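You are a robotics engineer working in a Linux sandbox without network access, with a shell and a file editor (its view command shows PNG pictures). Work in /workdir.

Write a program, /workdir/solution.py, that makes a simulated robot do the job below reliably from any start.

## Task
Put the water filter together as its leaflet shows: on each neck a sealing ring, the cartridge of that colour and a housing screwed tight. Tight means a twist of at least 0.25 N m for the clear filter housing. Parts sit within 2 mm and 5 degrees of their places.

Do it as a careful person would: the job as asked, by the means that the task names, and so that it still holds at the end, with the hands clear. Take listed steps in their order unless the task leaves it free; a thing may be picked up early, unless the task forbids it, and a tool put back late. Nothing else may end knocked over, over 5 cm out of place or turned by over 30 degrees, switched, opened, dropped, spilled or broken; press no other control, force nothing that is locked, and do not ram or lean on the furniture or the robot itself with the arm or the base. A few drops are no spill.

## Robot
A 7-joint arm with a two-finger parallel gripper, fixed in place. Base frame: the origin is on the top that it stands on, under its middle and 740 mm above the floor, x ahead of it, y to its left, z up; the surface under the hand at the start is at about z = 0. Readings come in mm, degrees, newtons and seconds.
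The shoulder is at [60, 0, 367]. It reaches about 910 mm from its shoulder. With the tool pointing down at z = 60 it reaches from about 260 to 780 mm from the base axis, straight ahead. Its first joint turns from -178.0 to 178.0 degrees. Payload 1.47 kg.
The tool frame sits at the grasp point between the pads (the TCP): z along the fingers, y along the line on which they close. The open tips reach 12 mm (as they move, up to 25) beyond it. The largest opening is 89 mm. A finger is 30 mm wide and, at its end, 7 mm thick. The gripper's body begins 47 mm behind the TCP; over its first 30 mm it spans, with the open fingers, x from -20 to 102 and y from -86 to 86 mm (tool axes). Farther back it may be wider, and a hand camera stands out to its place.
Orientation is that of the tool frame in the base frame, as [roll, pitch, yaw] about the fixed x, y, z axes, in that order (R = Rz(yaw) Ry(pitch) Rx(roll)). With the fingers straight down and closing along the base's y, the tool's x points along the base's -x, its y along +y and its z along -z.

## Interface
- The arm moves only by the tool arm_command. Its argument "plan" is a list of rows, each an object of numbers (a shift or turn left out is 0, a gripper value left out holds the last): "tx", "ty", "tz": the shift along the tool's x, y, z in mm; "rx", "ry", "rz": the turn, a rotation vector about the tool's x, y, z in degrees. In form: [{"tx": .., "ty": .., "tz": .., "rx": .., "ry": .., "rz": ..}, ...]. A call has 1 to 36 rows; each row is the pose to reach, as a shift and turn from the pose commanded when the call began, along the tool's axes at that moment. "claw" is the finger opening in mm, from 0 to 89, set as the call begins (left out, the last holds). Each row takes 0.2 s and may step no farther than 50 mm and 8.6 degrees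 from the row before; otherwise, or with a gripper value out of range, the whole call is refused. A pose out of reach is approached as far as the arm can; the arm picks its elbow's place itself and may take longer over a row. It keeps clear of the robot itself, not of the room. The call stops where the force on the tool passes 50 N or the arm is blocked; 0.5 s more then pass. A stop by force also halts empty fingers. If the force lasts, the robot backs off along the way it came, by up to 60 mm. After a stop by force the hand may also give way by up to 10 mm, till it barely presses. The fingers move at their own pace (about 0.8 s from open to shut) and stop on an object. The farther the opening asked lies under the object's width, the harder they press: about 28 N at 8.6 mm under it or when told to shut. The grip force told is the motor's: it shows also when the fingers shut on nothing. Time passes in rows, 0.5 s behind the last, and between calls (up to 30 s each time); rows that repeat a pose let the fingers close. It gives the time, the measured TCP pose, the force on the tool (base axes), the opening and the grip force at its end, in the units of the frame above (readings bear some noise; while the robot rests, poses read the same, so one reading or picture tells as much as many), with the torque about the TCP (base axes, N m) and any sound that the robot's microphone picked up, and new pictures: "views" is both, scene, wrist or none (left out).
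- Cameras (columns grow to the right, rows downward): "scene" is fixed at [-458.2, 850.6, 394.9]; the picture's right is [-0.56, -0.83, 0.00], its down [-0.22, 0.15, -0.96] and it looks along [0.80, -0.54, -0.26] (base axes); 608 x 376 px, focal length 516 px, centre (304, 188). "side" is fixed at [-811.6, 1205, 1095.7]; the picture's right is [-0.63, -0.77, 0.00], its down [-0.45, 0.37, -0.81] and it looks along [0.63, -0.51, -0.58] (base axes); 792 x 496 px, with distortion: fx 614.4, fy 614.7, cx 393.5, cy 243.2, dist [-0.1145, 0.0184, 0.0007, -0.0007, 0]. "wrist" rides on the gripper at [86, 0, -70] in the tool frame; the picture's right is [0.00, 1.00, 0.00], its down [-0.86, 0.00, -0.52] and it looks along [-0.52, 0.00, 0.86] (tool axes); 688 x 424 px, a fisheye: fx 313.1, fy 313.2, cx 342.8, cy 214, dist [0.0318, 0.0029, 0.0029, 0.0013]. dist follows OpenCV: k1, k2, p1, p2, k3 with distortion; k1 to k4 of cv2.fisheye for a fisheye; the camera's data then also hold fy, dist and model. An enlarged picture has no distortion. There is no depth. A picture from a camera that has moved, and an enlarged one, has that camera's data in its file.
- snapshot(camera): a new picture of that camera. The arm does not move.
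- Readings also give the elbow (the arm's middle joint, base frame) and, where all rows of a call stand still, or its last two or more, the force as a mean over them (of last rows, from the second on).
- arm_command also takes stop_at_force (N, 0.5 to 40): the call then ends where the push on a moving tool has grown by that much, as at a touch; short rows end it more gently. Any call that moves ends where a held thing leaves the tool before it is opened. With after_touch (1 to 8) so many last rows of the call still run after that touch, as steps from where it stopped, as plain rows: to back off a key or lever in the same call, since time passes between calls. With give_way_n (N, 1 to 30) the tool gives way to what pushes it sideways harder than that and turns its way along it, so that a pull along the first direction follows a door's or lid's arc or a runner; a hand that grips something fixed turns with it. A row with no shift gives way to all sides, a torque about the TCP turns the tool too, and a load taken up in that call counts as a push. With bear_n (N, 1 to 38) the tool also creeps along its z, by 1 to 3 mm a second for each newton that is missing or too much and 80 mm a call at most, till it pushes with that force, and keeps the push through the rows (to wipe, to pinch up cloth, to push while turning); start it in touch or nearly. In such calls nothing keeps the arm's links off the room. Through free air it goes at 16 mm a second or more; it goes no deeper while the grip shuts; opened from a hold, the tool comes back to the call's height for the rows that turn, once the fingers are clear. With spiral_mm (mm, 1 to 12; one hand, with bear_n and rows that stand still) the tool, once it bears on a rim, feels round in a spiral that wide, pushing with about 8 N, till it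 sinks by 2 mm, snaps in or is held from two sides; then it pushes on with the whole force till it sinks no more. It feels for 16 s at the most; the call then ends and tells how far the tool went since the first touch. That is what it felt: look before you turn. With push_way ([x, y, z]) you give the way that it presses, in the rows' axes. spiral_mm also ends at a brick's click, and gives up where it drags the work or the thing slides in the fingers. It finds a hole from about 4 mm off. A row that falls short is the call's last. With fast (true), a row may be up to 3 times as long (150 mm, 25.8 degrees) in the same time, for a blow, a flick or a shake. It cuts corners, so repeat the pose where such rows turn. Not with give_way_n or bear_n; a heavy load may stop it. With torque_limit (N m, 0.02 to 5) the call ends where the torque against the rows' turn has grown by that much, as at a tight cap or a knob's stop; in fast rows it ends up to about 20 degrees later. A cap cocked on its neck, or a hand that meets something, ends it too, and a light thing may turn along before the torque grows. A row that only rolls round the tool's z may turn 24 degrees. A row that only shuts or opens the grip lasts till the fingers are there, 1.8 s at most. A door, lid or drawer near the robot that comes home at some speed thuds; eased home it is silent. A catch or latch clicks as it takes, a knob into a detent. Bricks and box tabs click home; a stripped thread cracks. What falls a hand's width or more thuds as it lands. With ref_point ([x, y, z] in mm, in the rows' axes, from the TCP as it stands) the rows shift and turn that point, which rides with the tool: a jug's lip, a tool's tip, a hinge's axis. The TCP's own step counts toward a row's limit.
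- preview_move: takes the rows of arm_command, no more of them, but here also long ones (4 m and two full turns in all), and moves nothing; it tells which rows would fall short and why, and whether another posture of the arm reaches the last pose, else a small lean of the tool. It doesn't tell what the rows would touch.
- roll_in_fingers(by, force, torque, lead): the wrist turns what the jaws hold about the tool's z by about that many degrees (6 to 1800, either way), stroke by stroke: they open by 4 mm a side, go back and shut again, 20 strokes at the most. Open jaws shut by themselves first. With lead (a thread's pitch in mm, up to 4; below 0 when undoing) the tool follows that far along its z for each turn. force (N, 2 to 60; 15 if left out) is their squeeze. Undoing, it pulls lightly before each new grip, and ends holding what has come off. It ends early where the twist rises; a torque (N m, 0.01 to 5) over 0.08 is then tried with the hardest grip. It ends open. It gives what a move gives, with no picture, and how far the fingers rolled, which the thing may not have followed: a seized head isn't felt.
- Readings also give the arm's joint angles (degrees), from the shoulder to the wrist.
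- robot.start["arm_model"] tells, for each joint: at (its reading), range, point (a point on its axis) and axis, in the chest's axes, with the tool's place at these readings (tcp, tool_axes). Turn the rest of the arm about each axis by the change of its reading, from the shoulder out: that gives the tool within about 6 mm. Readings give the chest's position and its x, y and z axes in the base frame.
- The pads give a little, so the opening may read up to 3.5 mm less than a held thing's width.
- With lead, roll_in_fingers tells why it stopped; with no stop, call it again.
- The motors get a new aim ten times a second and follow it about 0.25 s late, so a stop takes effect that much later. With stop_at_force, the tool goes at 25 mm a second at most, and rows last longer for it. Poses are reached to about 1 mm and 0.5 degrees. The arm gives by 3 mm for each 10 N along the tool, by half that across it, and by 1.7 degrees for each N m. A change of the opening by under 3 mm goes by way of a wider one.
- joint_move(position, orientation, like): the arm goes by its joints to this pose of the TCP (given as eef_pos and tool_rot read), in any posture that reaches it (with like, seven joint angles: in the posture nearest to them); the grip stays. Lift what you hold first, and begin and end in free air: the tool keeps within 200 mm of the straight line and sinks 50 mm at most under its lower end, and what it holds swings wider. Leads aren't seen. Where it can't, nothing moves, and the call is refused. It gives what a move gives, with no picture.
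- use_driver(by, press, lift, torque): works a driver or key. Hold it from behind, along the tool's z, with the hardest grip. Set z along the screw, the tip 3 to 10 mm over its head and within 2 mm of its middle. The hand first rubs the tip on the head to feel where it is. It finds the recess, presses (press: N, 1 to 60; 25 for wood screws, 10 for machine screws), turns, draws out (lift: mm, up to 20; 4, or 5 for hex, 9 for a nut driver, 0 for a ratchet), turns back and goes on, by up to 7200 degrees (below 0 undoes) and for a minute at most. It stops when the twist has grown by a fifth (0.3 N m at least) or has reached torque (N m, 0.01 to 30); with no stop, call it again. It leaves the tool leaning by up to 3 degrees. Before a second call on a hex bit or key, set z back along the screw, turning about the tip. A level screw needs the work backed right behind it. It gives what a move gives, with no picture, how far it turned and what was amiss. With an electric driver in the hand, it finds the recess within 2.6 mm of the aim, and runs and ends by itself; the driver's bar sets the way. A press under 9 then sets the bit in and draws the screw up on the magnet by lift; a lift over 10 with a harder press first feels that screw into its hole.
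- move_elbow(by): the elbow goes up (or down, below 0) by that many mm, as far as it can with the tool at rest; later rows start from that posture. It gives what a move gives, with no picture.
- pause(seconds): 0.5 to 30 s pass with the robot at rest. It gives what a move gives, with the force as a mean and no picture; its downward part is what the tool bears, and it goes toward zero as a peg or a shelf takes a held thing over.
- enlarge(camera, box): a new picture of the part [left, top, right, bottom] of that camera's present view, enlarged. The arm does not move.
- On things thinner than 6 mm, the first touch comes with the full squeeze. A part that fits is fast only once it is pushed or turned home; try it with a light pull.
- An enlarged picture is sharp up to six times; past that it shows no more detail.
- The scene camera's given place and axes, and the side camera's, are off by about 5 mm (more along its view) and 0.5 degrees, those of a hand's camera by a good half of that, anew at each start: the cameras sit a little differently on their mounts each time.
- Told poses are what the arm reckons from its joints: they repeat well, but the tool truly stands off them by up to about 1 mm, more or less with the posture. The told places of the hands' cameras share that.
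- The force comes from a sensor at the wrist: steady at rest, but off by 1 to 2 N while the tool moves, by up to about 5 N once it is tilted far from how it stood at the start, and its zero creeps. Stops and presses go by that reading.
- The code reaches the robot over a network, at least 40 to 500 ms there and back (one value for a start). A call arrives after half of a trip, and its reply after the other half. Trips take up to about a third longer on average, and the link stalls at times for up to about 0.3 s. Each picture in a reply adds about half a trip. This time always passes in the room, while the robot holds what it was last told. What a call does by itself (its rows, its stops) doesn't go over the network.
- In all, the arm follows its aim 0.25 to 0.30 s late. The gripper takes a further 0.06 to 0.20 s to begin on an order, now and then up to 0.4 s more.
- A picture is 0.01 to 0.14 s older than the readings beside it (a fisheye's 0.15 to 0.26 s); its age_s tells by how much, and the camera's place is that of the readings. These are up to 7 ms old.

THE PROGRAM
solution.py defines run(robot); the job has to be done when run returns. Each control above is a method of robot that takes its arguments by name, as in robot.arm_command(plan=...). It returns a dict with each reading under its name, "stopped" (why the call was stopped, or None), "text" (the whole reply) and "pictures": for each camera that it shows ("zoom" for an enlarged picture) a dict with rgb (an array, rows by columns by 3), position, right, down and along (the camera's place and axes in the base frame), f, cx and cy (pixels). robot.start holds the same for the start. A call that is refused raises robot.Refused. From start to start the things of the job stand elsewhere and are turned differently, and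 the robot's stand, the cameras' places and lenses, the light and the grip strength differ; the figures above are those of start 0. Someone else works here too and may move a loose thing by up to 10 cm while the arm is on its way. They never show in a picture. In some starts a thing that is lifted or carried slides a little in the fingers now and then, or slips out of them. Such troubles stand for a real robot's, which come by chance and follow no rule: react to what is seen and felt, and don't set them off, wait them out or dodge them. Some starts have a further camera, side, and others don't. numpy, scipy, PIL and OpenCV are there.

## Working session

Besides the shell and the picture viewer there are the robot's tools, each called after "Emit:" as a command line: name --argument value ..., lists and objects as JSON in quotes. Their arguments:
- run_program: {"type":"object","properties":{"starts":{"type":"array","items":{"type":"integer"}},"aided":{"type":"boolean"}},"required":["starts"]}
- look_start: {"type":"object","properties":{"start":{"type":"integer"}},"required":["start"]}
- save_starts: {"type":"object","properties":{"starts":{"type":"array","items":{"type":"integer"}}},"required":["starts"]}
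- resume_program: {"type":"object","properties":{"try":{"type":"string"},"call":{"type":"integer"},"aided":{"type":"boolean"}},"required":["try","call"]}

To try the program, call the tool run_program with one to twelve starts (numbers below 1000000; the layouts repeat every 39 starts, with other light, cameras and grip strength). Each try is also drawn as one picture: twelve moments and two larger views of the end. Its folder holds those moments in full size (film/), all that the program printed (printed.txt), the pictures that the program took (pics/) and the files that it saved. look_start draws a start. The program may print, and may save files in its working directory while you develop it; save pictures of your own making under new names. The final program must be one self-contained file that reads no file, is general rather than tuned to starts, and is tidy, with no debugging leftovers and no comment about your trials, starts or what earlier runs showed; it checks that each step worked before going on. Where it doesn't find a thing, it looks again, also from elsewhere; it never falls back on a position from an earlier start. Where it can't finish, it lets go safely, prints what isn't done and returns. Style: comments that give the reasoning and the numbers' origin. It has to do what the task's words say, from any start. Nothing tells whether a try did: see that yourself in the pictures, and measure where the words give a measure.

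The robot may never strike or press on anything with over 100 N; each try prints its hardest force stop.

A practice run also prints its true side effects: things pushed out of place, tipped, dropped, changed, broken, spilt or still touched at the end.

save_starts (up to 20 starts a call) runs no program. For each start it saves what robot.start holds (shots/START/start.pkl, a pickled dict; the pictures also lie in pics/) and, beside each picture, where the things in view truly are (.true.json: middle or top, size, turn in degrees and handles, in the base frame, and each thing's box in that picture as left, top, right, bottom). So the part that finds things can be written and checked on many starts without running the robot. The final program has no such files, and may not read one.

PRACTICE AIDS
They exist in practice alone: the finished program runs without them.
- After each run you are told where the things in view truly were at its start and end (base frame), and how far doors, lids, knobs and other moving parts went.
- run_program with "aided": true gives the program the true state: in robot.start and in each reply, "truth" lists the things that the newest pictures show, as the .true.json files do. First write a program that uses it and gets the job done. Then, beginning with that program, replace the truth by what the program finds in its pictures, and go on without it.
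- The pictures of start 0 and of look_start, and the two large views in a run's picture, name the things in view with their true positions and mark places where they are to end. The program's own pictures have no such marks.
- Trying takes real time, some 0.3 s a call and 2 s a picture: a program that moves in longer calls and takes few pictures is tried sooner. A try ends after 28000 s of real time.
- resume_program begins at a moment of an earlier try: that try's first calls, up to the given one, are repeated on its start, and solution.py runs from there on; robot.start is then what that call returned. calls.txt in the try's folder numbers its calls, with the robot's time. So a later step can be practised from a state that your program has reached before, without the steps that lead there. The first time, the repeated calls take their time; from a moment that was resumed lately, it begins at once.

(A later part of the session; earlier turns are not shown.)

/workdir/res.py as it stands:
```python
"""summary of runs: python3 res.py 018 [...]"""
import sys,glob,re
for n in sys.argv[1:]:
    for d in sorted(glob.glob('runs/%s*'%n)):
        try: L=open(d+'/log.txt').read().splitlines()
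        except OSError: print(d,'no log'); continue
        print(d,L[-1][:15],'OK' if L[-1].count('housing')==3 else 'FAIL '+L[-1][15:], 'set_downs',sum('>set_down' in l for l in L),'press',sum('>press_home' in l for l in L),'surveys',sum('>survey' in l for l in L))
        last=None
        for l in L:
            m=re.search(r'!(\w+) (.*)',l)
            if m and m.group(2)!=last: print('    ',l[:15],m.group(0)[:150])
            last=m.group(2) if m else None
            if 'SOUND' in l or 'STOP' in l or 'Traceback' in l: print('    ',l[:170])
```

Emit:
run_program --starts '[44,60,55,41,70,77]'

```text
start 44: the program ran to its end; ended at 1056 s after 465 calls; force stops 0; side effects: none; picture: runs/034_start44/film.png
truly, at the start (base frame, mm): red sealing ring middle [530.0, -184.0, 22.0], turned 0.0 degrees; white filter cartridge middle [72.0, -486.0, 16.0], turned 0.0 degrees; red sealing ring middle [530.0, -279.0, 22.0], turned 0.0 degrees; black filter cartridge middle [278.0, -331.0, 52.0], turned -85.0 degrees; red sealing ring middle [530.0, -374.0, 22.0], turned 0.0 degrees; orange filter cartridge middle [346.0, -356.0, 52.0], turned 126.0 degrees; clear filter housing middle [610.0, -197.0, 63.0], turned -37.0 degrees; clear filter housing middle [644.0, -279.0, 63.0], turned 159.0 degrees; clear filter housing middle [752.0, -460.0, 25.0], turned -123.0 degrees; filter base middle [300.0, -213.0, 79.0], turned -180.0 degrees; green parts board middle [315.0, -279.0, 10.0], turned -180.0 degrees; filter leaflet middle [374.0, -556.0, 133.0], turned -176.0 degrees
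truly, at the end (base frame, mm): red sealing ring middle [416.0, -218.0, 42.0], turned 180.0 degrees; white filter cartridge middle [415.0, -218.0, 80.0], turned 30.0 degrees; red sealing ring middle [330.0, -218.0, 42.0], turned -180.0 degrees; black filter cartridge middle [330.0, -218.0, 80.0], turned 77.0 degrees; red sealing ring middle [245.0, -218.0, 42.0], turned 165.0 degrees; orange filter cartridge middle [245.0, -218.0, 80.0], turned -48.0 degrees; clear filter housing middle [415.0, -218.0, 95.0], turned 112.0 degrees; clear filter housing middle [330.0, -218.0, 95.0], turned -51.0 degrees; clear filter housing middle [245.0, -218.0, 95.0], turned 18.0 degrees; filter base middle [300.0, -212.0, 79.0], turned -180.0 degrees; green parts board middle [315.0, -279.0, 10.0], turned 180.0 degrees; filter leaflet middle [374.0, -556.0, 133.0], turned -176.0 degrees
Looking again, because the white cartridge is no longer where it was
The filter is put together.

start 60: the program ran to its end; ended at 1450 s after 753 calls; force stops 0; side effects: none; picture: runs/034_start60/film.png
truly, at the start (base frame, mm): red sealing ring middle [230.0, -184.0, 22.0], turned 0.0 degrees; white filter cartridge middle [-249.0, -424.0, 52.0], turned 67.0 degrees; red sealing ring middle [230.0, -279.0, 22.0], turned 0.0 degrees; black filter cartridge middle [-259.0, -304.0, 52.0], turned 171.0 degrees; red sealing ring middle [230.0, -374.0, 22.0], turned 0.0 degrees; orange filter cartridge middle [-170.0, -300.0, 52.0], turned -136.0 degrees; clear filter housing middle [298.0, -89.0, 51.0], turned -169.0 degrees; clear filter housing middle [326.0, -472.0, 51.0], turned 33.0 degrees; clear filter housing middle [97.0, -343.0, 63.0], turned 125.0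 degrees; filter leaflet middle [3.0, -558.0, 133.0], turned -178.0 degrees; green parts board middle [15.0, -279.0, 10.0], turned -180.0 degrees; filter base middle [0.0, -213.0, 79.0], turned -180.0 degrees
truly, at the end (base frame, mm): red sealing ring middle [116.0, -215.0, 42.0], turned -148.0 degrees; white filter cartridge middle [116.0, -215.0, 80.0], turned 12.0 degrees; red sealing ring middle [31.0, -217.0, 42.0], turned 165.0 degrees; black filter cartridge middle [30.0, -216.0, 80.0], turned 22.0 degrees; red sealing ring middle [-54.0, -218.0, 42.0], turned -119.0 degrees; orange filter cartridge middle [-55.0, -218.0, 80.0], turned 6.0 degrees; clear filter housing middle [31.0, -216.0, 95.0], turned -47.0 degrees; clear filter housing middle [-54.0, -218.0, 95.0], turned -108.0 degrees; clear filter housing middle [116.0, -215.0, 95.0], turned -60.0 degrees; filter base middle [1.0, -211.0, 79.0], turned -179.0 degrees; green parts board middle [15.0, -279.0, 10.0], turned 180.0 degrees; filter leaflet middle [3.0, -558.0, 133.0], turned -178.0 degrees
Looking again, because the ring does not sit home
The filter is put together.

start 55: the program ran to its end; ended at 588 s after 358 calls; force stops 0; side effects: none; picture: runs/034_start55/film.png
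truly, at the start (base frame, mm): red sealing ring middle [293.0, 32.0, 22.0], turned 45.0 degrees; white filter cartridge middle [177.0, -392.0, 52.0], turned 165.0 degrees; red sealing ring middle [360.0, -35.0, 22.0], turned 45.0 degrees; black filter cartridge middle [215.0, -334.0, 52.0], turned -19.0 degrees; red sealing ring middle [427.0, -102.0, 22.0], turned 45.0 degrees; orange filter cartridge middle [283.0, -224.0, 52.0], turned 174.0 degrees; clear filter housing middle [359.0, 136.0, 63.0], turned -44.0 degrees; clear filter housing middle [212.0, 180.0, 26.0], turned 56.0 degrees; clear filter housing middle [537.0, -56.0, 63.0], turned 30.0 degrees; filter leaflet middle [429.0, -363.0, 133.0], turned -132.0 degrees; green parts board middle [208.0, -187.0, 10.0], turned -135.0 degrees; filter base middle [151.0, -150.0, 79.0], turned -135.0 degrees
truly, at the end (base frame, mm): red sealing ring middle [236.0, -74.0, 42.0], turned -1.0 degrees; white filter cartridge middle [236.0, -74.0, 80.0], turned 86.0 degrees; red sealing ring middle [176.0, -133.0, 42.0], turned -16.0 degrees; black filter cartridge middle [215.0, -334.0, 52.0], turned -19.0 degrees; red sealing ring middle [116.0, -195.0, 42.0], turned 158.0 degrees; orange filter cartridge middle [283.0, -224.0, 52.0], turned 174.0 degrees; clear filter housing middle [359.0, 136.0, 63.0], turned -44.0 degrees; clear filter housing middle [212.0, 180.0, 26.0], turned 56.0 degrees; clear filter housing middle [537.0, -56.0, 63.0], turned 30.0 degrees; filter base middle [151.0, -150.0, 79.0], turned -135.0 degrees; green parts board middle [208.0, -187.0, 10.0], turned -135.0 degrees; filter leaflet middle [430.0, -363.0, 133.0], turned -132.0 degrees; red napkin middle [560.0, 189.0, 15.0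], its own corners [[622.0, 182.0, 1.0], [623.0, 106.0, 1.0], [456.0, 153.0, 6.0], [575.0, 319.0, 1.0]], 35% lying open
Looking again, because the ring is not where it was seen
Looking again, because the white cartridge slipped out of the fingers
Looking again, because the arm did not arrive: it fell short
Looking again, because the arm did not arrive: it fell short
Looking again, because the arm did not arrive: it fell short
Looking again, because the arm did not arrive: it fell short
Looking again, because the arm did not arrive: it fell short
Looking again, because the arm did not arrive: it fell short
Looking again, because the arm did not arrive: it fell short
Not done: the cartridge of neck 1 from the inlet
Not done: the housing of neck 1 from the inlet
Not done: the cartridge of neck 2 from the inlet
Not done: the housing of neck 2 from the inlet
Not done: the cartridge of neck 3 from the inlet
Not done: the housing of neck 3 from the inlet

start 41: the program ran to its end; ended at 1964 s after 977 calls; force stops 1, the hardest at 50 N; side effects: none; picture: runs/034_start41/film.png
truly, at the start (base frame, mm): red sealing ring middle [328.0, 68.0, 22.0], turned 45.0 degrees; white filter cartridge middle [247.0, -264.0, 52.0], turned 121.0 degrees; red sealing ring middle [395.0, 1.0, 22.0], turned 45.0 degrees; black filter cartridge middle [206.0, -383.0, 52.0], turned 47.0 degrees; red sealing ring middle [462.0, -66.0, 22.0], turned 45.0 degrees; orange filter cartridge middle [-137.0, -294.0, 40.0], turned -21.0 degrees; clear filter housing middle [335.0, -107.0, 63.0], turned -128.0 degrees; clear filter housing middle [350.0, 162.0, 63.0], turned -162.0 degrees; clear filter housing middle [552.0, -27.0, 63.0], turned 180.0 degrees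; filter leaflet middle [422.0, -374.0, 133.0], turned -135.0 degrees; green parts board middle [243.0, -151.0, 10.0], turned -135.0 degrees; filter base middle [186.0, -115.0, 79.0], turned -135.0 degrees
truly, at the end (base frame, mm): red sealing ring middle [150.0, -157.0, 42.0], turned -22.0 degrees; white filter cartridge middle [267.0, -33.0, 80.0], turned 46.0 degrees; red sealing ring middle [267.0, -33.0, 42.0], turned -168.0 degrees; black filter cartridge middle [208.0, -95.0, 80.0], turned -93.0 degrees; red sealing ring middle [209.0, -95.0, 42.0], turned -47.0 degrees; orange filter cartridge middle [150.0, -156.0, 80.0], turned -153.0 degrees; clear filter housing middle [267.0, -33.0, 95.0], turned 50.0 degrees; clear filter housing middle [208.0, -95.0, 95.0], turned -63.0 degrees; clear filter housing middle [150.0, -156.0, 95.0], turned -167.0 degrees; filter base middle [184.0, -112.0, 79.0], turned -134.0 degrees; green parts board middle [243.0, -151.0, 10.0], turned -135.0 degrees; filter leaflet middle [422.0, -374.0, 133.0], turned -135.0 degrees
Looking again, because the ring slipped out of the fingers
Looking again, because the ring has turned in the fingers
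Looking again, because the ring has turned in the fingers
Looking again, because the fingers met something on the way to the ring
Looking again, because the ring has turned in the fingers
The filter is put together.

start 70: the program ran to its end; ended at 1385 s after 691 calls; force stops 0; side effects: none; picture: runs/034_start70/film.png
truly, at the start (base frame, mm): red sealing ring middle [530.0, -184.0, 22.0], turned 0.0 degrees; white filter cartridge middle [-100.0, -253.0, 16.0], turned 85.0 degrees; red sealing ring middle [530.0, -279.0, 22.0], turned 0.0 degrees; black filter cartridge middle [309.0, -403.0, 52.0], turned 28.0 degrees; red sealing ring middle [530.0, -374.0, 22.0], turned 0.0 degrees; orange filter cartridge middle [274.0, -336.0, 52.0], turned -51.0 degrees; clear filter housing middle [659.0, -35.0, 26.0], turned 8.0 degrees; clear filter housing middle [626.0, -305.0, 63.0], turned 173.0 degrees; clear filter housing middle [719.0, -475.0, 25.0], turned -49.0 degrees; filter base middle [300.0, -213.0, 79.0], turned 180.0 degrees; filter leaflet middle [347.0, -549.0, 133.0], turned 179.0 degrees; green parts board middle [315.0, -279.0, 10.0], turned 180.0 degrees
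truly, at the end (base frame, mm): red sealing ring middle [415.0, -219.0, 42.0], turned 164.0 degrees; white filter cartridge middle [414.0, -219.0, 80.0], turned 146.0 degrees; red sealing ring middle [330.0, -219.0, 42.0], turned 180.0 degrees; black filter cartridge middle [329.0, -219.0, 80.0], turned 16.0 degrees; red sealing ring middle [244.0, -220.0, 42.0], turned 117.0 degrees; orange filter cartridge middle [244.0, -219.0, 80.0], turned 143.0 degrees; clear filter housing middle [329.0, -219.0, 95.0], turned -45.0 degrees; clear filter housing middle [414.0, -219.0, 95.0], turned -32.0 degrees; clear filter housing middle [244.0, -219.0, 95.0], turned -130.0 degrees; filter base middle [299.0, -213.0, 79.0], turned -180.0 degrees; green parts board middle [315.0, -279.0, 10.0], turned 180.0 degrees; filter leaflet middle [347.0, -549.0, 133.0], turned 179.0 degrees
Looking again, because the white cartridge slipped out of the fingers
Looking again, because the white cartridge slipped out of the fingers
Looking again, because the black cartridge slipped out of the fingers
The filter is put together.

start 77: the program ran to its end; ended at 1062 s after 407 calls; force stops 0; side effects: none; picture: runs/034_start77/film.png
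truly, at the start (base frame, mm): red sealing ring middle [530.0, -184.0, 22.0], turned 0.0 degrees; white filter cartridge middle [-82.0, -167.0, 40.0], turned 115.0 degrees; red sealing ring middle [530.0, -279.0, 22.0], turned 0.0 degrees; black filter cartridge middle [56.0, -424.0, 52.0], turned -63.0 degrees; red sealing ring middle [530.0, -374.0, 22.0], turned 0.0 degrees; orange filter cartridge middle [358.0, -411.0, 52.0], turned 35.0 degrees; clear filter housing middle [573.0, -94.0, 51.0], turned -175.0 degrees; clear filter housing middle [643.0, -457.0, 51.0], turned -89.0 degrees; clear filter housing middle [631.0, -308.0, 63.0], turned 21.0 degrees; filter base middle [300.0, -213.0, 79.0], turned -180.0 degrees
truly, at the end (base frame, mm): red sealing ring middle [415.0, -219.0, 42.0], turned 164.0 degrees; white filter cartridge middle [415.0, -219.0, 80.0], turned -25.0 degrees; red sealing ring middle [329.0, -218.0, 42.0], turned 162.0 degrees; black filter cartridge middle [330.0, -219.0, 80.0], turned 73.0 degrees; red sealing ring middle [245.0, -218.0, 42.0], turned 118.0 degrees; orange filter cartridge middle [245.0, -218.0, 80.0], turned -136.0 degrees; clear filter housing middle [415.0, -219.0, 95.0], turned -128.0 degrees; clear filter housing middle [245.0, -218.0, 95.0], turned 63.0 degrees; clear filter housing middle [330.0, -218.0, 95.0], turned 160.0 degrees; filter base middle [300.0, -212.0, 79.0], turned 180.0 degrees; green parts board middle [315.0, -279.0, 10.0], turned 180.0 degrees; filter leaflet middle [349.0, -567.0, 133.0], turned 180.0 degrees
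Looking again, because the housing is no longer where it was
The filter is put together.
```

```bash
cd /workdir; rm -rf src_034; cp -r src src_034; python3 res.py 034 | cut -c1-190
```

```text
runs/034_start41  875  1964 3438 OK set_downs 3 press 0 surveys 6
       72   116  188   STOP stopped in row 11: the held thing left the tool; the commanded pose is now the measured one
       72   119  188 !travel Trouble('the ring slipped out of the fingers')
      138   215  332 !align Trouble('the ring has turned in the fingers')
      278   450  660 !align Trouble('the ring has turned in the fingers')
      278   450  660 !set_down Trouble('there is no free spot for the ring')
      338   544  778 !take Trouble('the fingers met something on the way to the ring')
      450   729 1029 !align Trouble('the ring has turned in the fingers')
      459   748 1080   STOP stopped in row 4: the force on the tool passed its limit at 50 N (the readings are from after the stop); the commanded pose is now the measured one
      459   754 1080 !set_down Trouble('the arm did not arrive: stopped in row 4: the force on the tool passed its limit at 50 N (the readings are from after the stop); th
      635  1064 1519   STOP stopped in row 1: the arm was blocked (arm near the robot's body); the commanded pose is now the measured one
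runs/034_start44  465  1056 1487 OK set_downs 4 press 0 surveys 2
      120   191  296 !take Trouble('the white cartridge is no longer where it was')
runs/034_start55  332   588  887 FAIL  end ((ring), (ring), (ring)) set_downs 1 press 1 surveys 9
      159   263  450 !examine Trouble('the ring is not where it was seen')
      231   396  606 !travel Trouble('the white cartridge slipped out of the fingers')
      318   563  856 !release Trouble('the arm did not arrive: it fell short')
      320   567  861 !travel Trouble('the arm did not arrive: it fell short')
      322   571  866 !travel Trouble('the arm did not arrive: it fell short')
      324   575  871 !travel Trouble('the arm did not arrive: it fell short')
      326   579  875 !travel Trouble('the arm did not arrive: it fell short')
      328   582  880 !travel Trouble('the arm did not arrive: it fell short')
      330   586  885 !travel Trouble('the arm did not arrive: it fell short')
runs/034_start60  627  1450 2386 OK set_downs 0 press 3 surveys 2
      203   329  476 !fit Trouble('the ring does not sit home')
runs/034_start70  687  1385 2008 OK set_downs 6 press 0 surveys 4
      146   227  367   STOP stopped in row 11: the held thing left the tool; the commanded pose is now the measured one
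      146   230  367 !travel Trouble('the white cartridge slipped out of the fingers')
      249   396  559   STOP stopped in row 13: the held thing left the tool; the commanded pose is now the measured one
      249   400  559 !travel Trouble('the white cartridge slipped out of the fingers')
      334   521  716   STOP stopped in row 31: the held thing left the tool; the commanded pose is now the measured one
      334   528  716 !travel Trouble('the black cartridge slipped out of the fingers')
runs/034_start77  407  1062 1505 OK set_downs 1 press 1 surveys 2
      214   422  584 !take Trouble('the housing is no longer where it was')
```

```bash
cd /workdir && grep -v "fit_part" runs/034_start55/log.txt | sed -n '/>fit (white/,$p' | cut -c1-230 | head -110
```

```text
 213   361  563 >fit (white, 0)
 213   361  563  >examine (white@[ 178.8 -391.9   54.5]/[-1.  1. 57.])
 215   363  567   joint_move [ 165.8 -425.6  328.5] [-15. -31. -43. 153.  84. -25. -86.] [10.  3.  0.] None None None
 216   365  568   joint_move [ 242.5 -459.9  343.6] [-43. -16. -22. 147.  42.   6. -59.] [ 2.  4. -1.] None None None
 217   367  570   joint_move [ 173.8 -387.1  190. ] [-60.   1. -14. 142.   0.  38. -31.] [-2.  1.  1.] None None None
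 219   371  571   travel  -> P[ 173.4 -386.9  179.2]/y-43.1/l0 | P[ 172.7 -386.8  180. ]/y-43.4/l0 w45.2 F [-0.1  0.1 -0.2] J [-60.   2. -14. 142.   1.  37. -31.] None
 220   371  572   pic enlarge
 222   375  576   travel  -> P[ 182.2 -385.5  179.2]/y-118.1/l0 | P[ 182.2 -385.7  179.5]/y-118.0/l0 w45.2 F [ 0.1  0.  -0.1] J [-56.   3. -17. 141.   1.  36.  45.] None
 223   375  577   pic enlarge
 223   375  577   measure_part (white@[ 177.7 -392.1   51.4]/[ 0. -0. 57.], 1.00)
 223   375  577   bore_shade  -> (1.00, 0.01)
 223   375  577   bore_shade  -> (1.00, 0.00)
 223   375  577  >take (white@[ 177.7 -392.1   51.4]/[ 0. -0. 57.])
 225   377  579   travel  -> P[ 177.8 -392.2  133.1]/y-118.3/l0 | P[ 177.2 -391.7  133.1]/y-118.5/l0 w45.2 F [ 0.1 -0.1 -0.2] J [-56.  11. -16. 142.   6.  29.  40.] None
 226   377  580   pic enlarge
 228   383  584   feel (P[ 177.8 -392.3   83.1]/y-118.3/l0) -> False | P[ 178.1 -392.6   83.3]/y-118.5/l0 w45.2 F [ 0.1  0.  -0.2] J [-58.  20. -13. 141.  12.  20.  37.] None
 229   385  587   claw (0.00) -> None | P[ 177.9 -392.6   83.2]/y-118.5/l0 w31.6 F [ 0.1  0.  -0.1] J [-58.  20. -13. 141.  12.  20.  37.] None
 229   385  587  take  -> True
 229   385  587  >place (0)
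 231   394  606   joint_move [ 413.4 -383.6  505. ] [-28. -21. -23. 128.  34.  32.  48.] [6. 1. 8.] None None the held thing left the tool; the commanded pose is now the measured one
 231   396  606   !travel Trouble('the white cartridge slipped out of the fingers')
 231   396  606  !place Trouble('the white cartridge slipped out of the fingers')
 231   396  606 !fit Trouble('the white cartridge slipped out of the fingers')
 231   396  606 >let_go ()
 231   396  606 >survey ()
 233   401  611  travel  -> P[-139.4 -413.8  314.9]/y-115.7/l5 | P[-139.4 -414.1  315.3]/y-115.7/l5 w0.0 F [0.  0.1 0. ] J [-57.  -9. -57. 125.  -9.  55.   7.] None
 234   403  612  claw (89.00) -> None | P[-139.2 -414.2  315.3]/y-115.6/l5 w88.8 F [ 0.1  0.2 -0.2] J [-57.  -9. -57. 125.  -9.  55.   7.] None
 235   403  614  pic snapshot
 237   406  617  travel  -> P[  23.  -476.4  314.6]/y-94.4/l20 | P[  23.2 -476.8  314.7]/y-94.6/l20 w88.8 F [ 0.1  0.  -0.1] J [-50. -13. -44. 136. -16.  34.  12.] None
 238   406  619  pic snapshot
 240   409  621  travel  -> P[ 209.8 -422.2  314.9]/y-70.5/l5 | P[ 210.1 -421.9  315. ]/y-70.3/l5 w88.8 F [ 0.   0.2 -0.3] J [-36.  -8. -34. 128.  -6.  54.   4.] None
 241   409  622  pic snapshot
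 243   411  625  travel  -> P[ 125.2 -368.6  293.7]/y-80.0/l10 | P[ 125.3 -368.8  294. ]/y-79.8/l10 w88.8 F [ 0.1 -0.1 -0.4] J [-40. -10. -38. 130.  -6.  69.   5.] None
 244   411  626  pic snapshot
 246   415  629  travel  -> P[350.6 -40.  293.7]/y-7.8/l10 | P[350.7 -40.3 292. ]/y-7.7/l10 w88.8 F [ 0.2  0.1 -0.3] J [ -5. -24.  -2. 145.  -1.  69.   1.] None
 247   415  631  pic snapshot
 249   418  633  travel  -> P[ 408.5 -183.6  314.9]/y-27.8/l5 | P[ 408.1 -184.2  314.4]/y-27.9/l5 w88.8 F [ 0.   0.1 -0.1] J [-16. -18. -12. 138.  -4.  54.   4.] None
 250   418  634  pic snapshot
 252   421  637  travel  -> P[528.1  -8.3 314.6]/y-1.0/l20 | P[528.5  -7.7 314. ]/y-1.2/l20 w88.8 F [-0.1 -0.2 -0.1] J [ -1. -11.   0. 138.  -0.  34.   0.] None
 253   421  638  pic snapshot
 255   424  641  travel  -> P[422.2 193.6 314.9]/y28.1/l5 | P[421.6 193.4 314.1]/y28.2/l5 w88.8 F [ 0.2 -0.1 -0.1] J [ 14. -14.  14. 135.   4.  54.  -3.] None
 256   424  643  pic snapshot
 256   424  644  find_leaflet  -> P[ 359.2 -303.3    0. ]/y-132.2/l0
 256   424  644  find_napkin  -> ([538.5 187.8   0. ], 127.17)
 256   424  644  find_base  -> P[ 178.8 -134.9    0. ]/y-134.7/l0
 258   430  649  travel  -> P[ 165.7 -166.7  208.2]/y71.1/l15 | P[ 165.8 -166.7  207.6]/y71.0/l15 w88.8 F [ 0.1  0.1 -0.6] J [ -21.  -56.  -53.  168.  -32.   68. -110.] None
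 259   430  650  pic enlarge
 261   435  655  travel  -> P[ 209.3 -171.3  204.3]/y-48.9/l15 | P[ 209.3 -172.   203.8]/y-49.1/l15 w88.8 F [ 0.1  0.1 -0.2] J [-31. -26. -19. 161.  -9.  59.   8.] None
 262   435  656  pic enlarge
 264   440  661  travel  -> P[ 243.6 -101.5  193.9]/y-153.9/l30 | P[ 243.8 -101.7  194. ]/y-153.9/l30 w88.8 F [ 0.2  0.3 -0.1] J [-40. -22.  30. 160.  -9.  62. 146.] None
 265   440  662  pic enlarge
 265   440  663  fit_base  -> (P[ 176.7 -134.1   -0. ]/y-135.0/l0, 0.93)
 265   440  664  find_parts  -> ((housing@[213.9 182.6  23.1]/[-45.  35.  -6.], 0.86), (housing@[362.1 135.8  62.9]/[ 1. -1. 57.], 0.76), (housing@[538.4 -54.7  61.3]/[ 1. -0. 57.], 0.75))
 265   440  665  find_parts  -> ((white@[ 258.6 -324.3   29.5]/[28. 50. -2.], 0.78))
 265   440  665  find_parts  -> ((black@[ 217.9 -333.9   53.5]/[-1.  0. 57.], 0.79))
 265   440  665  find_parts  -> ((orange@[ 284.8 -223.1   50.6]/[ 0. -1. 57.], 0.75))
 265   440  665 >fit (white, 0)
 265   440  665  >examine (white@[ 258.6 -324.3   29.5]/[28. 50. -2.])
 267   448  671   travel  -> P[ 241.5 -355.7  149.2]/y-118.5/l20 | P[ 241.4 -355.5  149.1]/y-118.5/l20 w88.8 F [ 0.2 -0.2 -0.4] J [-60.  14. -10. 131.  23.  51.  32.] None
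 268   448  673   pic enlarge
 270   455  679   travel  -> P[ 275.7 -292.9  149.2]/y61.5/l20 | P[ 275.4 -293.1  149. ]/y61.6/l20 w88.8 F [0.1 0.3 0.2] J [-48.  -0.  -1. 154. -45.  27. -70.] None
 271   455  681   pic enlarge
 271   455  681   measure_part (white@[ 255.8 -327.2   27.5]/[28. 50. -0.], 0.97)
 271   455  681   bore_shade  -> (-1.00, 0.52)
 271   455  681   bore_shade  -> (1.00, 0.02)
 271   455  681  >take (white@[ 255.8 -327.2   27.5]/[28. 50. -0.])
 272   457  683   claw (44.00) -> None | P[ 275.4 -293.2  149.1]/y61.6/l20 w44.0 F [0.  0.2 0.2] J [-48.  -0.  -1. 154. -45.  27. -70.] None
 272   457  683   travel  -> None | P[ 275.4 -293.2  149.1]/y61.6/l20 w44.0 F [0.  0.2 0.2] J [-48.  -0.  -1. 154. -45.  27. -70.] None
 272   457  683  take  -> False
 272   457  683  >take (white@[ 255.8 -327.2   27.5]/[28. 50. -0.])
 274   460  685   travel  -> P[ 286.5 -294.    89.6]/y65.9/l27 | P[ 286.6 -293.5   89.5]/y65.7/l27 w44.0 F [0.3 0.2 0.1] J [-46.  17.   4. 143. -52.  36. -59.] None
 275   460  687   pic enlarge
 277   466  692   feel (P[ 268.9 -308.9   45. ]/y65.9/l27) -> False | P[ 268.9 -309.4   44.6]/y65.7/l27 w44.0 F [0.1 0.3 0.2] J [-46.  26.  -1. 140. -62.  30. -52.] None
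 278   467  694   claw (0.00) -> None | P[ 268.8 -308.9   44.7]/y65.8/l27 w32.0 F [-0.2  0.6  0.5] J [-46.  26.  -2. 140. -63.  30. -52.] None
 278   467  694  take  -> True
 278   467  694  >set_down ()
 280   474  706   travel  -> P[  84.  -387.6   94.6]/y0.0/l65 | P[  84.5 -388.    94.7]/y0.7/l65 w32.0 F [ 0.3 -0.7 -0.2] J [-130.   39.   16.  125.   52.   66. -158.] None
 281   474  708   pic enlarge
 281   474  708   held white@[-13.    0.   25.5]/[ 52.  -0. -24.] => white@[-13.1   0.2  27.7]/[ 52.   0. -24.]
 283   479  714   feel (P[  81.8 -387.4   70.3]/y0.5/l66) -> True | P[  81.6 -387.6   74.1]/y0.6/l66 w32.0 F [ 0.3 -0.7  0.2] J [-130.   43.   15.  122.   51.   66. -160.] stopped in row 12: the force on the tool changed by as muc
 283   479  714   >release ()
 284   480  715    claw (44.00) -> None | P[  81.6 -387.6   74. ]/y0.6/l66 w43.6 F [ 0.2 -0.6  0.1] J [-130.   43.   15.  122.   51.   66. -160.] None
 285   482  717   release  -> white@[ 101.4 -387.9   50.7]/[-0.  0. 57.]
 285   482  717  set_down  -> white@[ 101.4 -387.9   50.7]/[-0.  0. 57.]
 285   482  717  >examine (white@[ 101.4 -387.9   50.7]/[-0.  0. 57.])
 287   487  721   travel  -> P[  95.7 -383.3  175.4]/y-38.9/l0 | P[  96.3 -383.   175.1]/y-38.8/l0 w43.6 F [0.1 0.1 0. ] J [-102.   -0.   18.  146.    0.   35.  -46.] None
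 288   487  723   pic enlarge
 290   491  726   travel  -> P[ 106.  -382.2  175.4]/y-128.9/l0 | P[ 106.2 -382.3  175.4]/y-128.9/l0 w43.6 F [0.1 0.  0.1] J [-98.  -0.  14. 146.  -0.  35.  46.] None
 291   491  728   pic enlarge
 291   491  728   measure_part (white@[ 100.4 -388.1   51.4]/[ 0. -0. 57.], 1.00)
 291   491  728   bore_shade  -> (1.00, -0.02)
 291   491  728   bore_shade  -> (1.00, 0.00)
 291   491  728  >take (white@[ 100.4 -388.1   51.4]/[ 0. -0. 57.])
 293   494  730   travel  -> P[ 100.4 -388.2  133.1]/y-129.1/l0 | P[ 100.5 -388.3  133.4]/y-128.9/l0 w43.6 F [-0.1  0.1  0. ] J [-97.   8.  13. 145.  -4.  27.  48.] None
 294   494  732   pic enlarge
 296   500  737   feel (P[ 100.3 -388.3   83.1]/y-129.1/l0) -> False | P[ 100.1 -388.3   83. ]/y-129.2/l0 w43.6 F [0.2 0.  0.1] J [-95.  17.   9. 145.  -8.  18.  51.] None
 297   502  740   claw (0.00) -> None | P[ 100.1 -388.3   83.1]/y-129.2/l0 w32.0 F [0.  0.1 0.3] J [-95.  17.   9. 145.  -8.  18.  51.] None
 297   502  740  take  -> True
 297   502  740  >place (0)
 299   512  771   joint_move [ 341.9 -420.3  516.8] [-58. -24.  -2. 131.  40.  31.  43.] [3. 3. 5.] None None None
 300   514  773   joint_move [ 386.3 -378.9  601. ] [-23. -31. -14. 133.  78.  -6.  42.] [5. 7. 4.] None None None
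 300   516  774   REFUSED joint_move it found no way there; nothing moved [ 16. -39. -28. 136. 114. -43.  43.] [ 363. -278.  467.]
 300   516  775   REFUSED joint_move it found no way there; nothing moved [ 17. -40. -30. 134. 116. -42.  43.] [ 366. -285.  477.]
 300   516  776   REFUSED joint_move it found no way there; nothing moved [ 17. -39. -26. 138. 112. -42.  41.] [ 378. -264.  471.]
 300   516  776   REFUSED joint_move it found no way there; nothing moved [ 17. -40. -26. 136. 114. -44.  41.] [ 368. -269.  479.]
 300   516  777   REFUSED joint_move it found no way there; nothing moved [ 15. -38. -27. 137. 114. -41.  45.] [ 366. -280.  466.]
 300   516  777   REFUSED joint_move it found no way there; nothing moved [ 17. -38. -27. 136. 113. -43.  43.] [ 375. -274.  476.]
 301   526  793   REFUSED joint_move it found no way there; nothing moved [ 20. -31.  -8. 123. 121. -31.  42.] [497. -86. 596.]
 301   526  794   REFUSED joint_move it found no way there; nothing moved [ 21. -32. -10. 121. 123. -30.  43.] [498. -93. 615.]
 301   526  795   REFUSED joint_move it found no way there; nothing moved [ 21. -31.  -7. 124. 119. -30.  40.] [503. -63. 594.]
```

View /workdir/runs/034_start55/film.png

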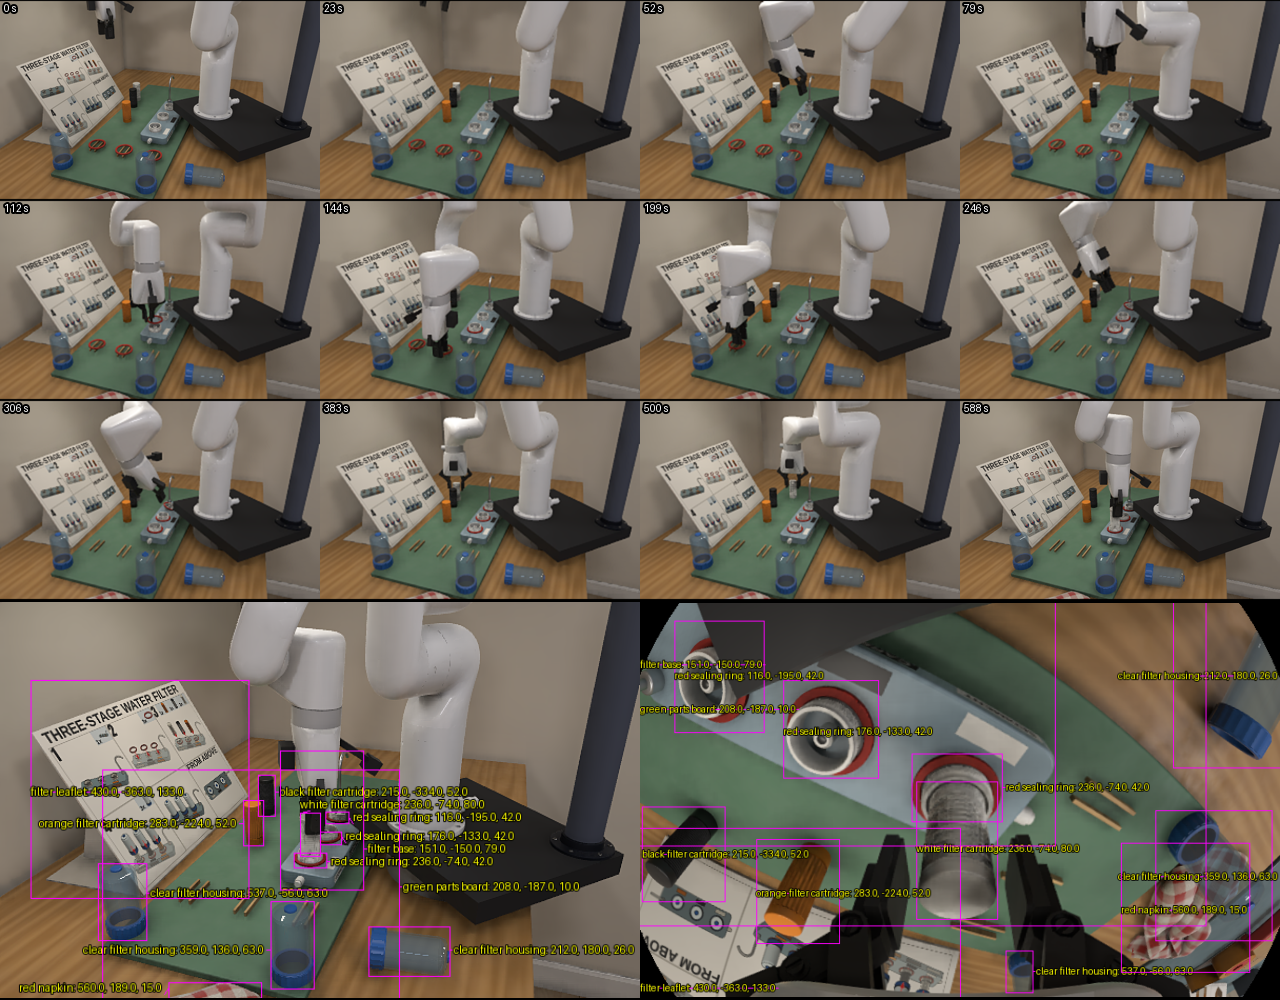

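```bash
cd /workdir; wc -l src/*.py; grep -v fit_part runs/034_start55/log.txt | tail -90 | cut -c1-260
```

```text
   178 src/1_common.py
   290 src/2_arm.py
   101 src/3_room.py
   113 src/4_sight.py
   259 src/5_find.py
   236 src/6_measure.py
   248 src/7_pilot.py
   278 src/8_hand.py
   347 src/9_job.py
  2050 total
 283   479  714   feel (P[  81.8 -387.4   70.3]/y0.5/l66) -> True | P[  81.6 -387.6   74.1]/y0.6/l66 w32.0 F [ 0.3 -0.7  0.2] J [-130.   43.   15.  122.   51.   66. -160.] stopped in row 12: the force on the tool changed by as much as was asked; the commanded 
 283   479  714   >release ()
 284   480  715    claw (44.00) -> None | P[  81.6 -387.6   74. ]/y0.6/l66 w43.6 F [ 0.2 -0.6  0.1] J [-130.   43.   15.  122.   51.   66. -160.] None
 285   482  717   release  -> white@[ 101.4 -387.9   50.7]/[-0.  0. 57.]
 285   482  717  set_down  -> white@[ 101.4 -387.9   50.7]/[-0.  0. 57.]
 285   482  717  >examine (white@[ 101.4 -387.9   50.7]/[-0.  0. 57.])
 287   487  721   travel  -> P[  95.7 -383.3  175.4]/y-38.9/l0 | P[  96.3 -383.   175.1]/y-38.8/l0 w43.6 F [0.1 0.1 0. ] J [-102.   -0.   18.  146.    0.   35.  -46.] None
 288   487  723   pic enlarge
 290   491  726   travel  -> P[ 106.  -382.2  175.4]/y-128.9/l0 | P[ 106.2 -382.3  175.4]/y-128.9/l0 w43.6 F [0.1 0.  0.1] J [-98.  -0.  14. 146.  -0.  35.  46.] None
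 291   491  728   pic enlarge
 291   491  728   measure_part (white@[ 100.4 -388.1   51.4]/[ 0. -0. 57.], 1.00)
 291   491  728   bore_shade  -> (1.00, -0.02)
 291   491  728   bore_shade  -> (1.00, 0.00)
 291   491  728  >take (white@[ 100.4 -388.1   51.4]/[ 0. -0. 57.])
 293   494  730   travel  -> P[ 100.4 -388.2  133.1]/y-129.1/l0 | P[ 100.5 -388.3  133.4]/y-128.9/l0 w43.6 F [-0.1  0.1  0. ] J [-97.   8.  13. 145.  -4.  27.  48.] None
 294   494  732   pic enlarge
 296   500  737   feel (P[ 100.3 -388.3   83.1]/y-129.1/l0) -> False | P[ 100.1 -388.3   83. ]/y-129.2/l0 w43.6 F [0.2 0.  0.1] J [-95.  17.   9. 145.  -8.  18.  51.] None
 297   502  740   claw (0.00) -> None | P[ 100.1 -388.3   83.1]/y-129.2/l0 w32.0 F [0.  0.1 0.3] J [-95.  17.   9. 145.  -8.  18.  51.] None
 297   502  740  take  -> True
 297   502  740  >place (0)
 299   512  771   joint_move [ 341.9 -420.3  516.8] [-58. -24.  -2. 131.  40.  31.  43.] [3. 3. 5.] None None None
 300   514  773   joint_move [ 386.3 -378.9  601. ] [-23. -31. -14. 133.  78.  -6.  42.] [5. 7. 4.] None None None
 300   516  774   REFUSED joint_move it found no way there; nothing moved [ 16. -39. -28. 136. 114. -43.  43.] [ 363. -278.  467.]
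 300   516  775   REFUSED joint_move it found no way there; nothing moved [ 17. -40. -30. 134. 116. -42.  43.] [ 366. -285.  477.]
 300   516  776   REFUSED joint_move it found no way there; nothing moved [ 17. -39. -26. 138. 112. -42.  41.] [ 378. -264.  471.]
 300   516  776   REFUSED joint_move it found no way there; nothing moved [ 17. -40. -26. 136. 114. -44.  41.] [ 368. -269.  479.]
 300   516  777   REFUSED joint_move it found no way there; nothing moved [ 15. -38. -27. 137. 114. -41.  45.] [ 366. -280.  466.]
 300   516  777   REFUSED joint_move it found no way there; nothing moved [ 17. -38. -27. 136. 113. -43.  43.] [ 375. -274.  476.]
 301   526  793   REFUSED joint_move it found no way there; nothing moved [ 20. -31.  -8. 123. 121. -31.  42.] [497. -86. 596.]
 301   526  794   REFUSED joint_move it found no way there; nothing moved [ 21. -32. -10. 121. 123. -30.  43.] [498. -93. 615.]
 301   526  795   REFUSED joint_move it found no way there; nothing moved [ 21. -31.  -7. 124. 119. -30.  40.] [503. -63. 594.]
 301   526  796   REFUSED joint_move it found no way there; nothing moved [ 21. -33.  -7. 123. 120. -32.  40.] [493. -71. 607.]
 301   526  796   REFUSED joint_move it found no way there; nothing moved [ 19. -31.  -8. 123. 121. -29.  44.] [503. -86. 593.]
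 301   526  797   REFUSED joint_move it found no way there; nothing moved [ 21. -31.  -8. 122. 120. -31.  42.] [504. -73. 603.]
 302   529  801   REFUSED joint_move it found no way there; nothing moved [ 19. -33. -38. 146. 108. -27.  37.] [ 390. -271.  355.]
 302   529  802   REFUSED joint_move it found no way there; nothing moved [ 19. -34. -40. 144. 109. -25.  38.] [ 396. -278.  366.]
 302   529  803   REFUSED joint_move it found no way there; nothing moved [ 20. -32. -37. 147. 106. -25.  35.] [ 404. -253.  355.]
 302   529  803   REFUSED joint_move it found no way there; nothing moved [ 20. -34. -37. 146. 107. -27.  35.] [ 399. -260.  366.]
 302   529  804   REFUSED joint_move it found no way there; nothing moved [ 17. -32. -38. 146. 108. -25.  39.] [ 391. -272.  353.]
 302   529  805   REFUSED joint_move it found no way there; nothing moved [ 19. -32. -38. 145. 107. -26.  37.] [ 402. -265.  363.]
 303   532  807   REFUSED joint_move it found no way there; nothing moved [ -9. -27. -31. 143. 117. -29.  37.] [ 265. -364.  358.]
 303   532  808   REFUSED joint_move it found no way there; nothing moved [ -8. -28. -33. 141. 118. -28.  37.] [ 270. -373.  370.]
 303   532  808   REFUSED joint_move it found no way there; nothing moved [ -8. -27. -29. 144. 115. -28.  35.] [ 283. -355.  356.]
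 303   532  809   REFUSED joint_move it found no way there; nothing moved [ -8. -28. -30. 143. 116. -30.  35.] [ 277. -358.  368.]
 303   532  809   REFUSED joint_move it found no way there; nothing moved [-10. -26. -30. 143. 116. -27.  39.] [ 266. -367.  354.]
 303   532  809   REFUSED joint_move it found no way there; nothing moved [ -8. -26. -30. 142. 115. -29.  37.] [ 279. -364.  364.]
 305   540  824   joint_move [ 330.9 -455.7  560.9] [-44. -21.  -4. 140.  37. -19.  17.] [10.  5. -1.] None None None
 306   542  827   joint_move [ 331.5 -470.8  472.7] [-68. -11.   5. 148.  -5. -31.  -6.] [7. 5. 0.] None None None
 307   544  830   joint_move [ 337.3 -396.   336.2] [-85.  -1.   9. 155. -50. -44. -27.] [6. 8. 3.] None None None
 308   546  832   joint_move [ 413.2 -243.8  421.7] [-92. -16.  22. 149. -85. -56. -36.] [1. 2. 9.] None None None
 309   548  834   joint_move [ 365.2 -111.4  395.9] [ -92.  -29.   29.  142. -120.  -68.  -45.] [3. 4. 4.] None None None
 310   549  836   joint_move [237.  -74.5 388.1] [ -94.  -43.   38.  134. -155.  -82.  -53.] [-4.  0.  1.] None None None
 312   554  841   travel  -> P[236.7 -74.  147.7]/y165.0/l0 | P[236.1 -74.3 147.3]/y164.8/l1 w31.2 F [ 0.   0.2 -0.2] J [ -66.   -3.   42.  155. -176.  -28.  -12.] None
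 312   554  841   >align (0, 76.00)
 313   554  843    pic enlarge
 313   554  843    held white@[-0.1  0.  31.7]/[  0.   0. -57.] => white@[-1.5 -0.1 33.1]/[ -3.   0. -57.]
 313   554  843    fit_base  -> (P[ 176.7 -134.3   -0. ]/y-135.1/l0, 0.87)
 315   560  851   feel (P[233.7 -73.5 113. ]/y164.9/l3) -> False | P[232.2 -72.8 115. ]/y164.8/l4 w31.2 F [ 0.6  0.5 -0.3] J [ -78.   -0.   53.  160. -176.  -16.  -13.] None
 316   561  853   push_down (15.00) -> None | P[232.2 -72.8 114.8]/y164.8/l4 w31.2 F [ 0.2  0.1 -0.2] J [ -78.   -0.   53.  160. -176.  -16.  -13.] None
 316   561  853   >release ()
 317   562  855    claw (44.00) -> None | P[232.2 -72.8 114.8]/y164.8/l4 w44.4 F [0.1 0.2 0. ] J [ -78.   -0.   53.  160. -176.  -16.  -13.] None
 318   563  856   !release Trouble('the arm did not arrive: it fell short')
 318   563  856  !place Trouble('the arm did not arrive: it fell short')
 318   563  856 !fit Trouble('the arm did not arrive: it fell short')
 318   563  856 >let_go ()
 319   564  857 >survey ()
 320   567  861  !travel Trouble('the arm did not arrive: it fell short')
 320   567  861 !survey Trouble('the arm did not arrive: it fell short')
 320   567  861 >let_go ()
 321   568  862 >survey ()
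 322   571  866  !travel Trouble('the arm did not arrive: it fell short')
 322   571  866 !survey Trouble('the arm did not arrive: it fell short')
 322   571  866 >let_go ()
 323   572  867 >survey ()
 324   575  871  !travel Trouble('the arm did not arrive: it fell short')
 324   575  871 !survey Trouble('the arm did not arrive: it fell short')
 324   575  871 >let_go ()
 325   576  872 >survey ()
 326   579  875  !travel Trouble('the arm did not arrive: it fell short')
 326   579  875 !survey Trouble('the arm did not arrive: it fell short')
 326   579  875 >let_go ()
 327   580  876 >survey ()
 328   582  880  !travel Trouble('the arm did not arrive: it fell short')
 328   582  880 !survey Trouble('the arm did not arrive: it fell short')
 328   582  880 >let_go ()
 329   583  881 >survey ()
 330   586  885  !travel Trouble('the arm did not arrive: it fell short')
 330   586  885 !survey Trouble('the arm did not arrive: it fell short')
 330   586  885 >let_go ()
 332   588  887 end ((ring), (ring), (ring))
```

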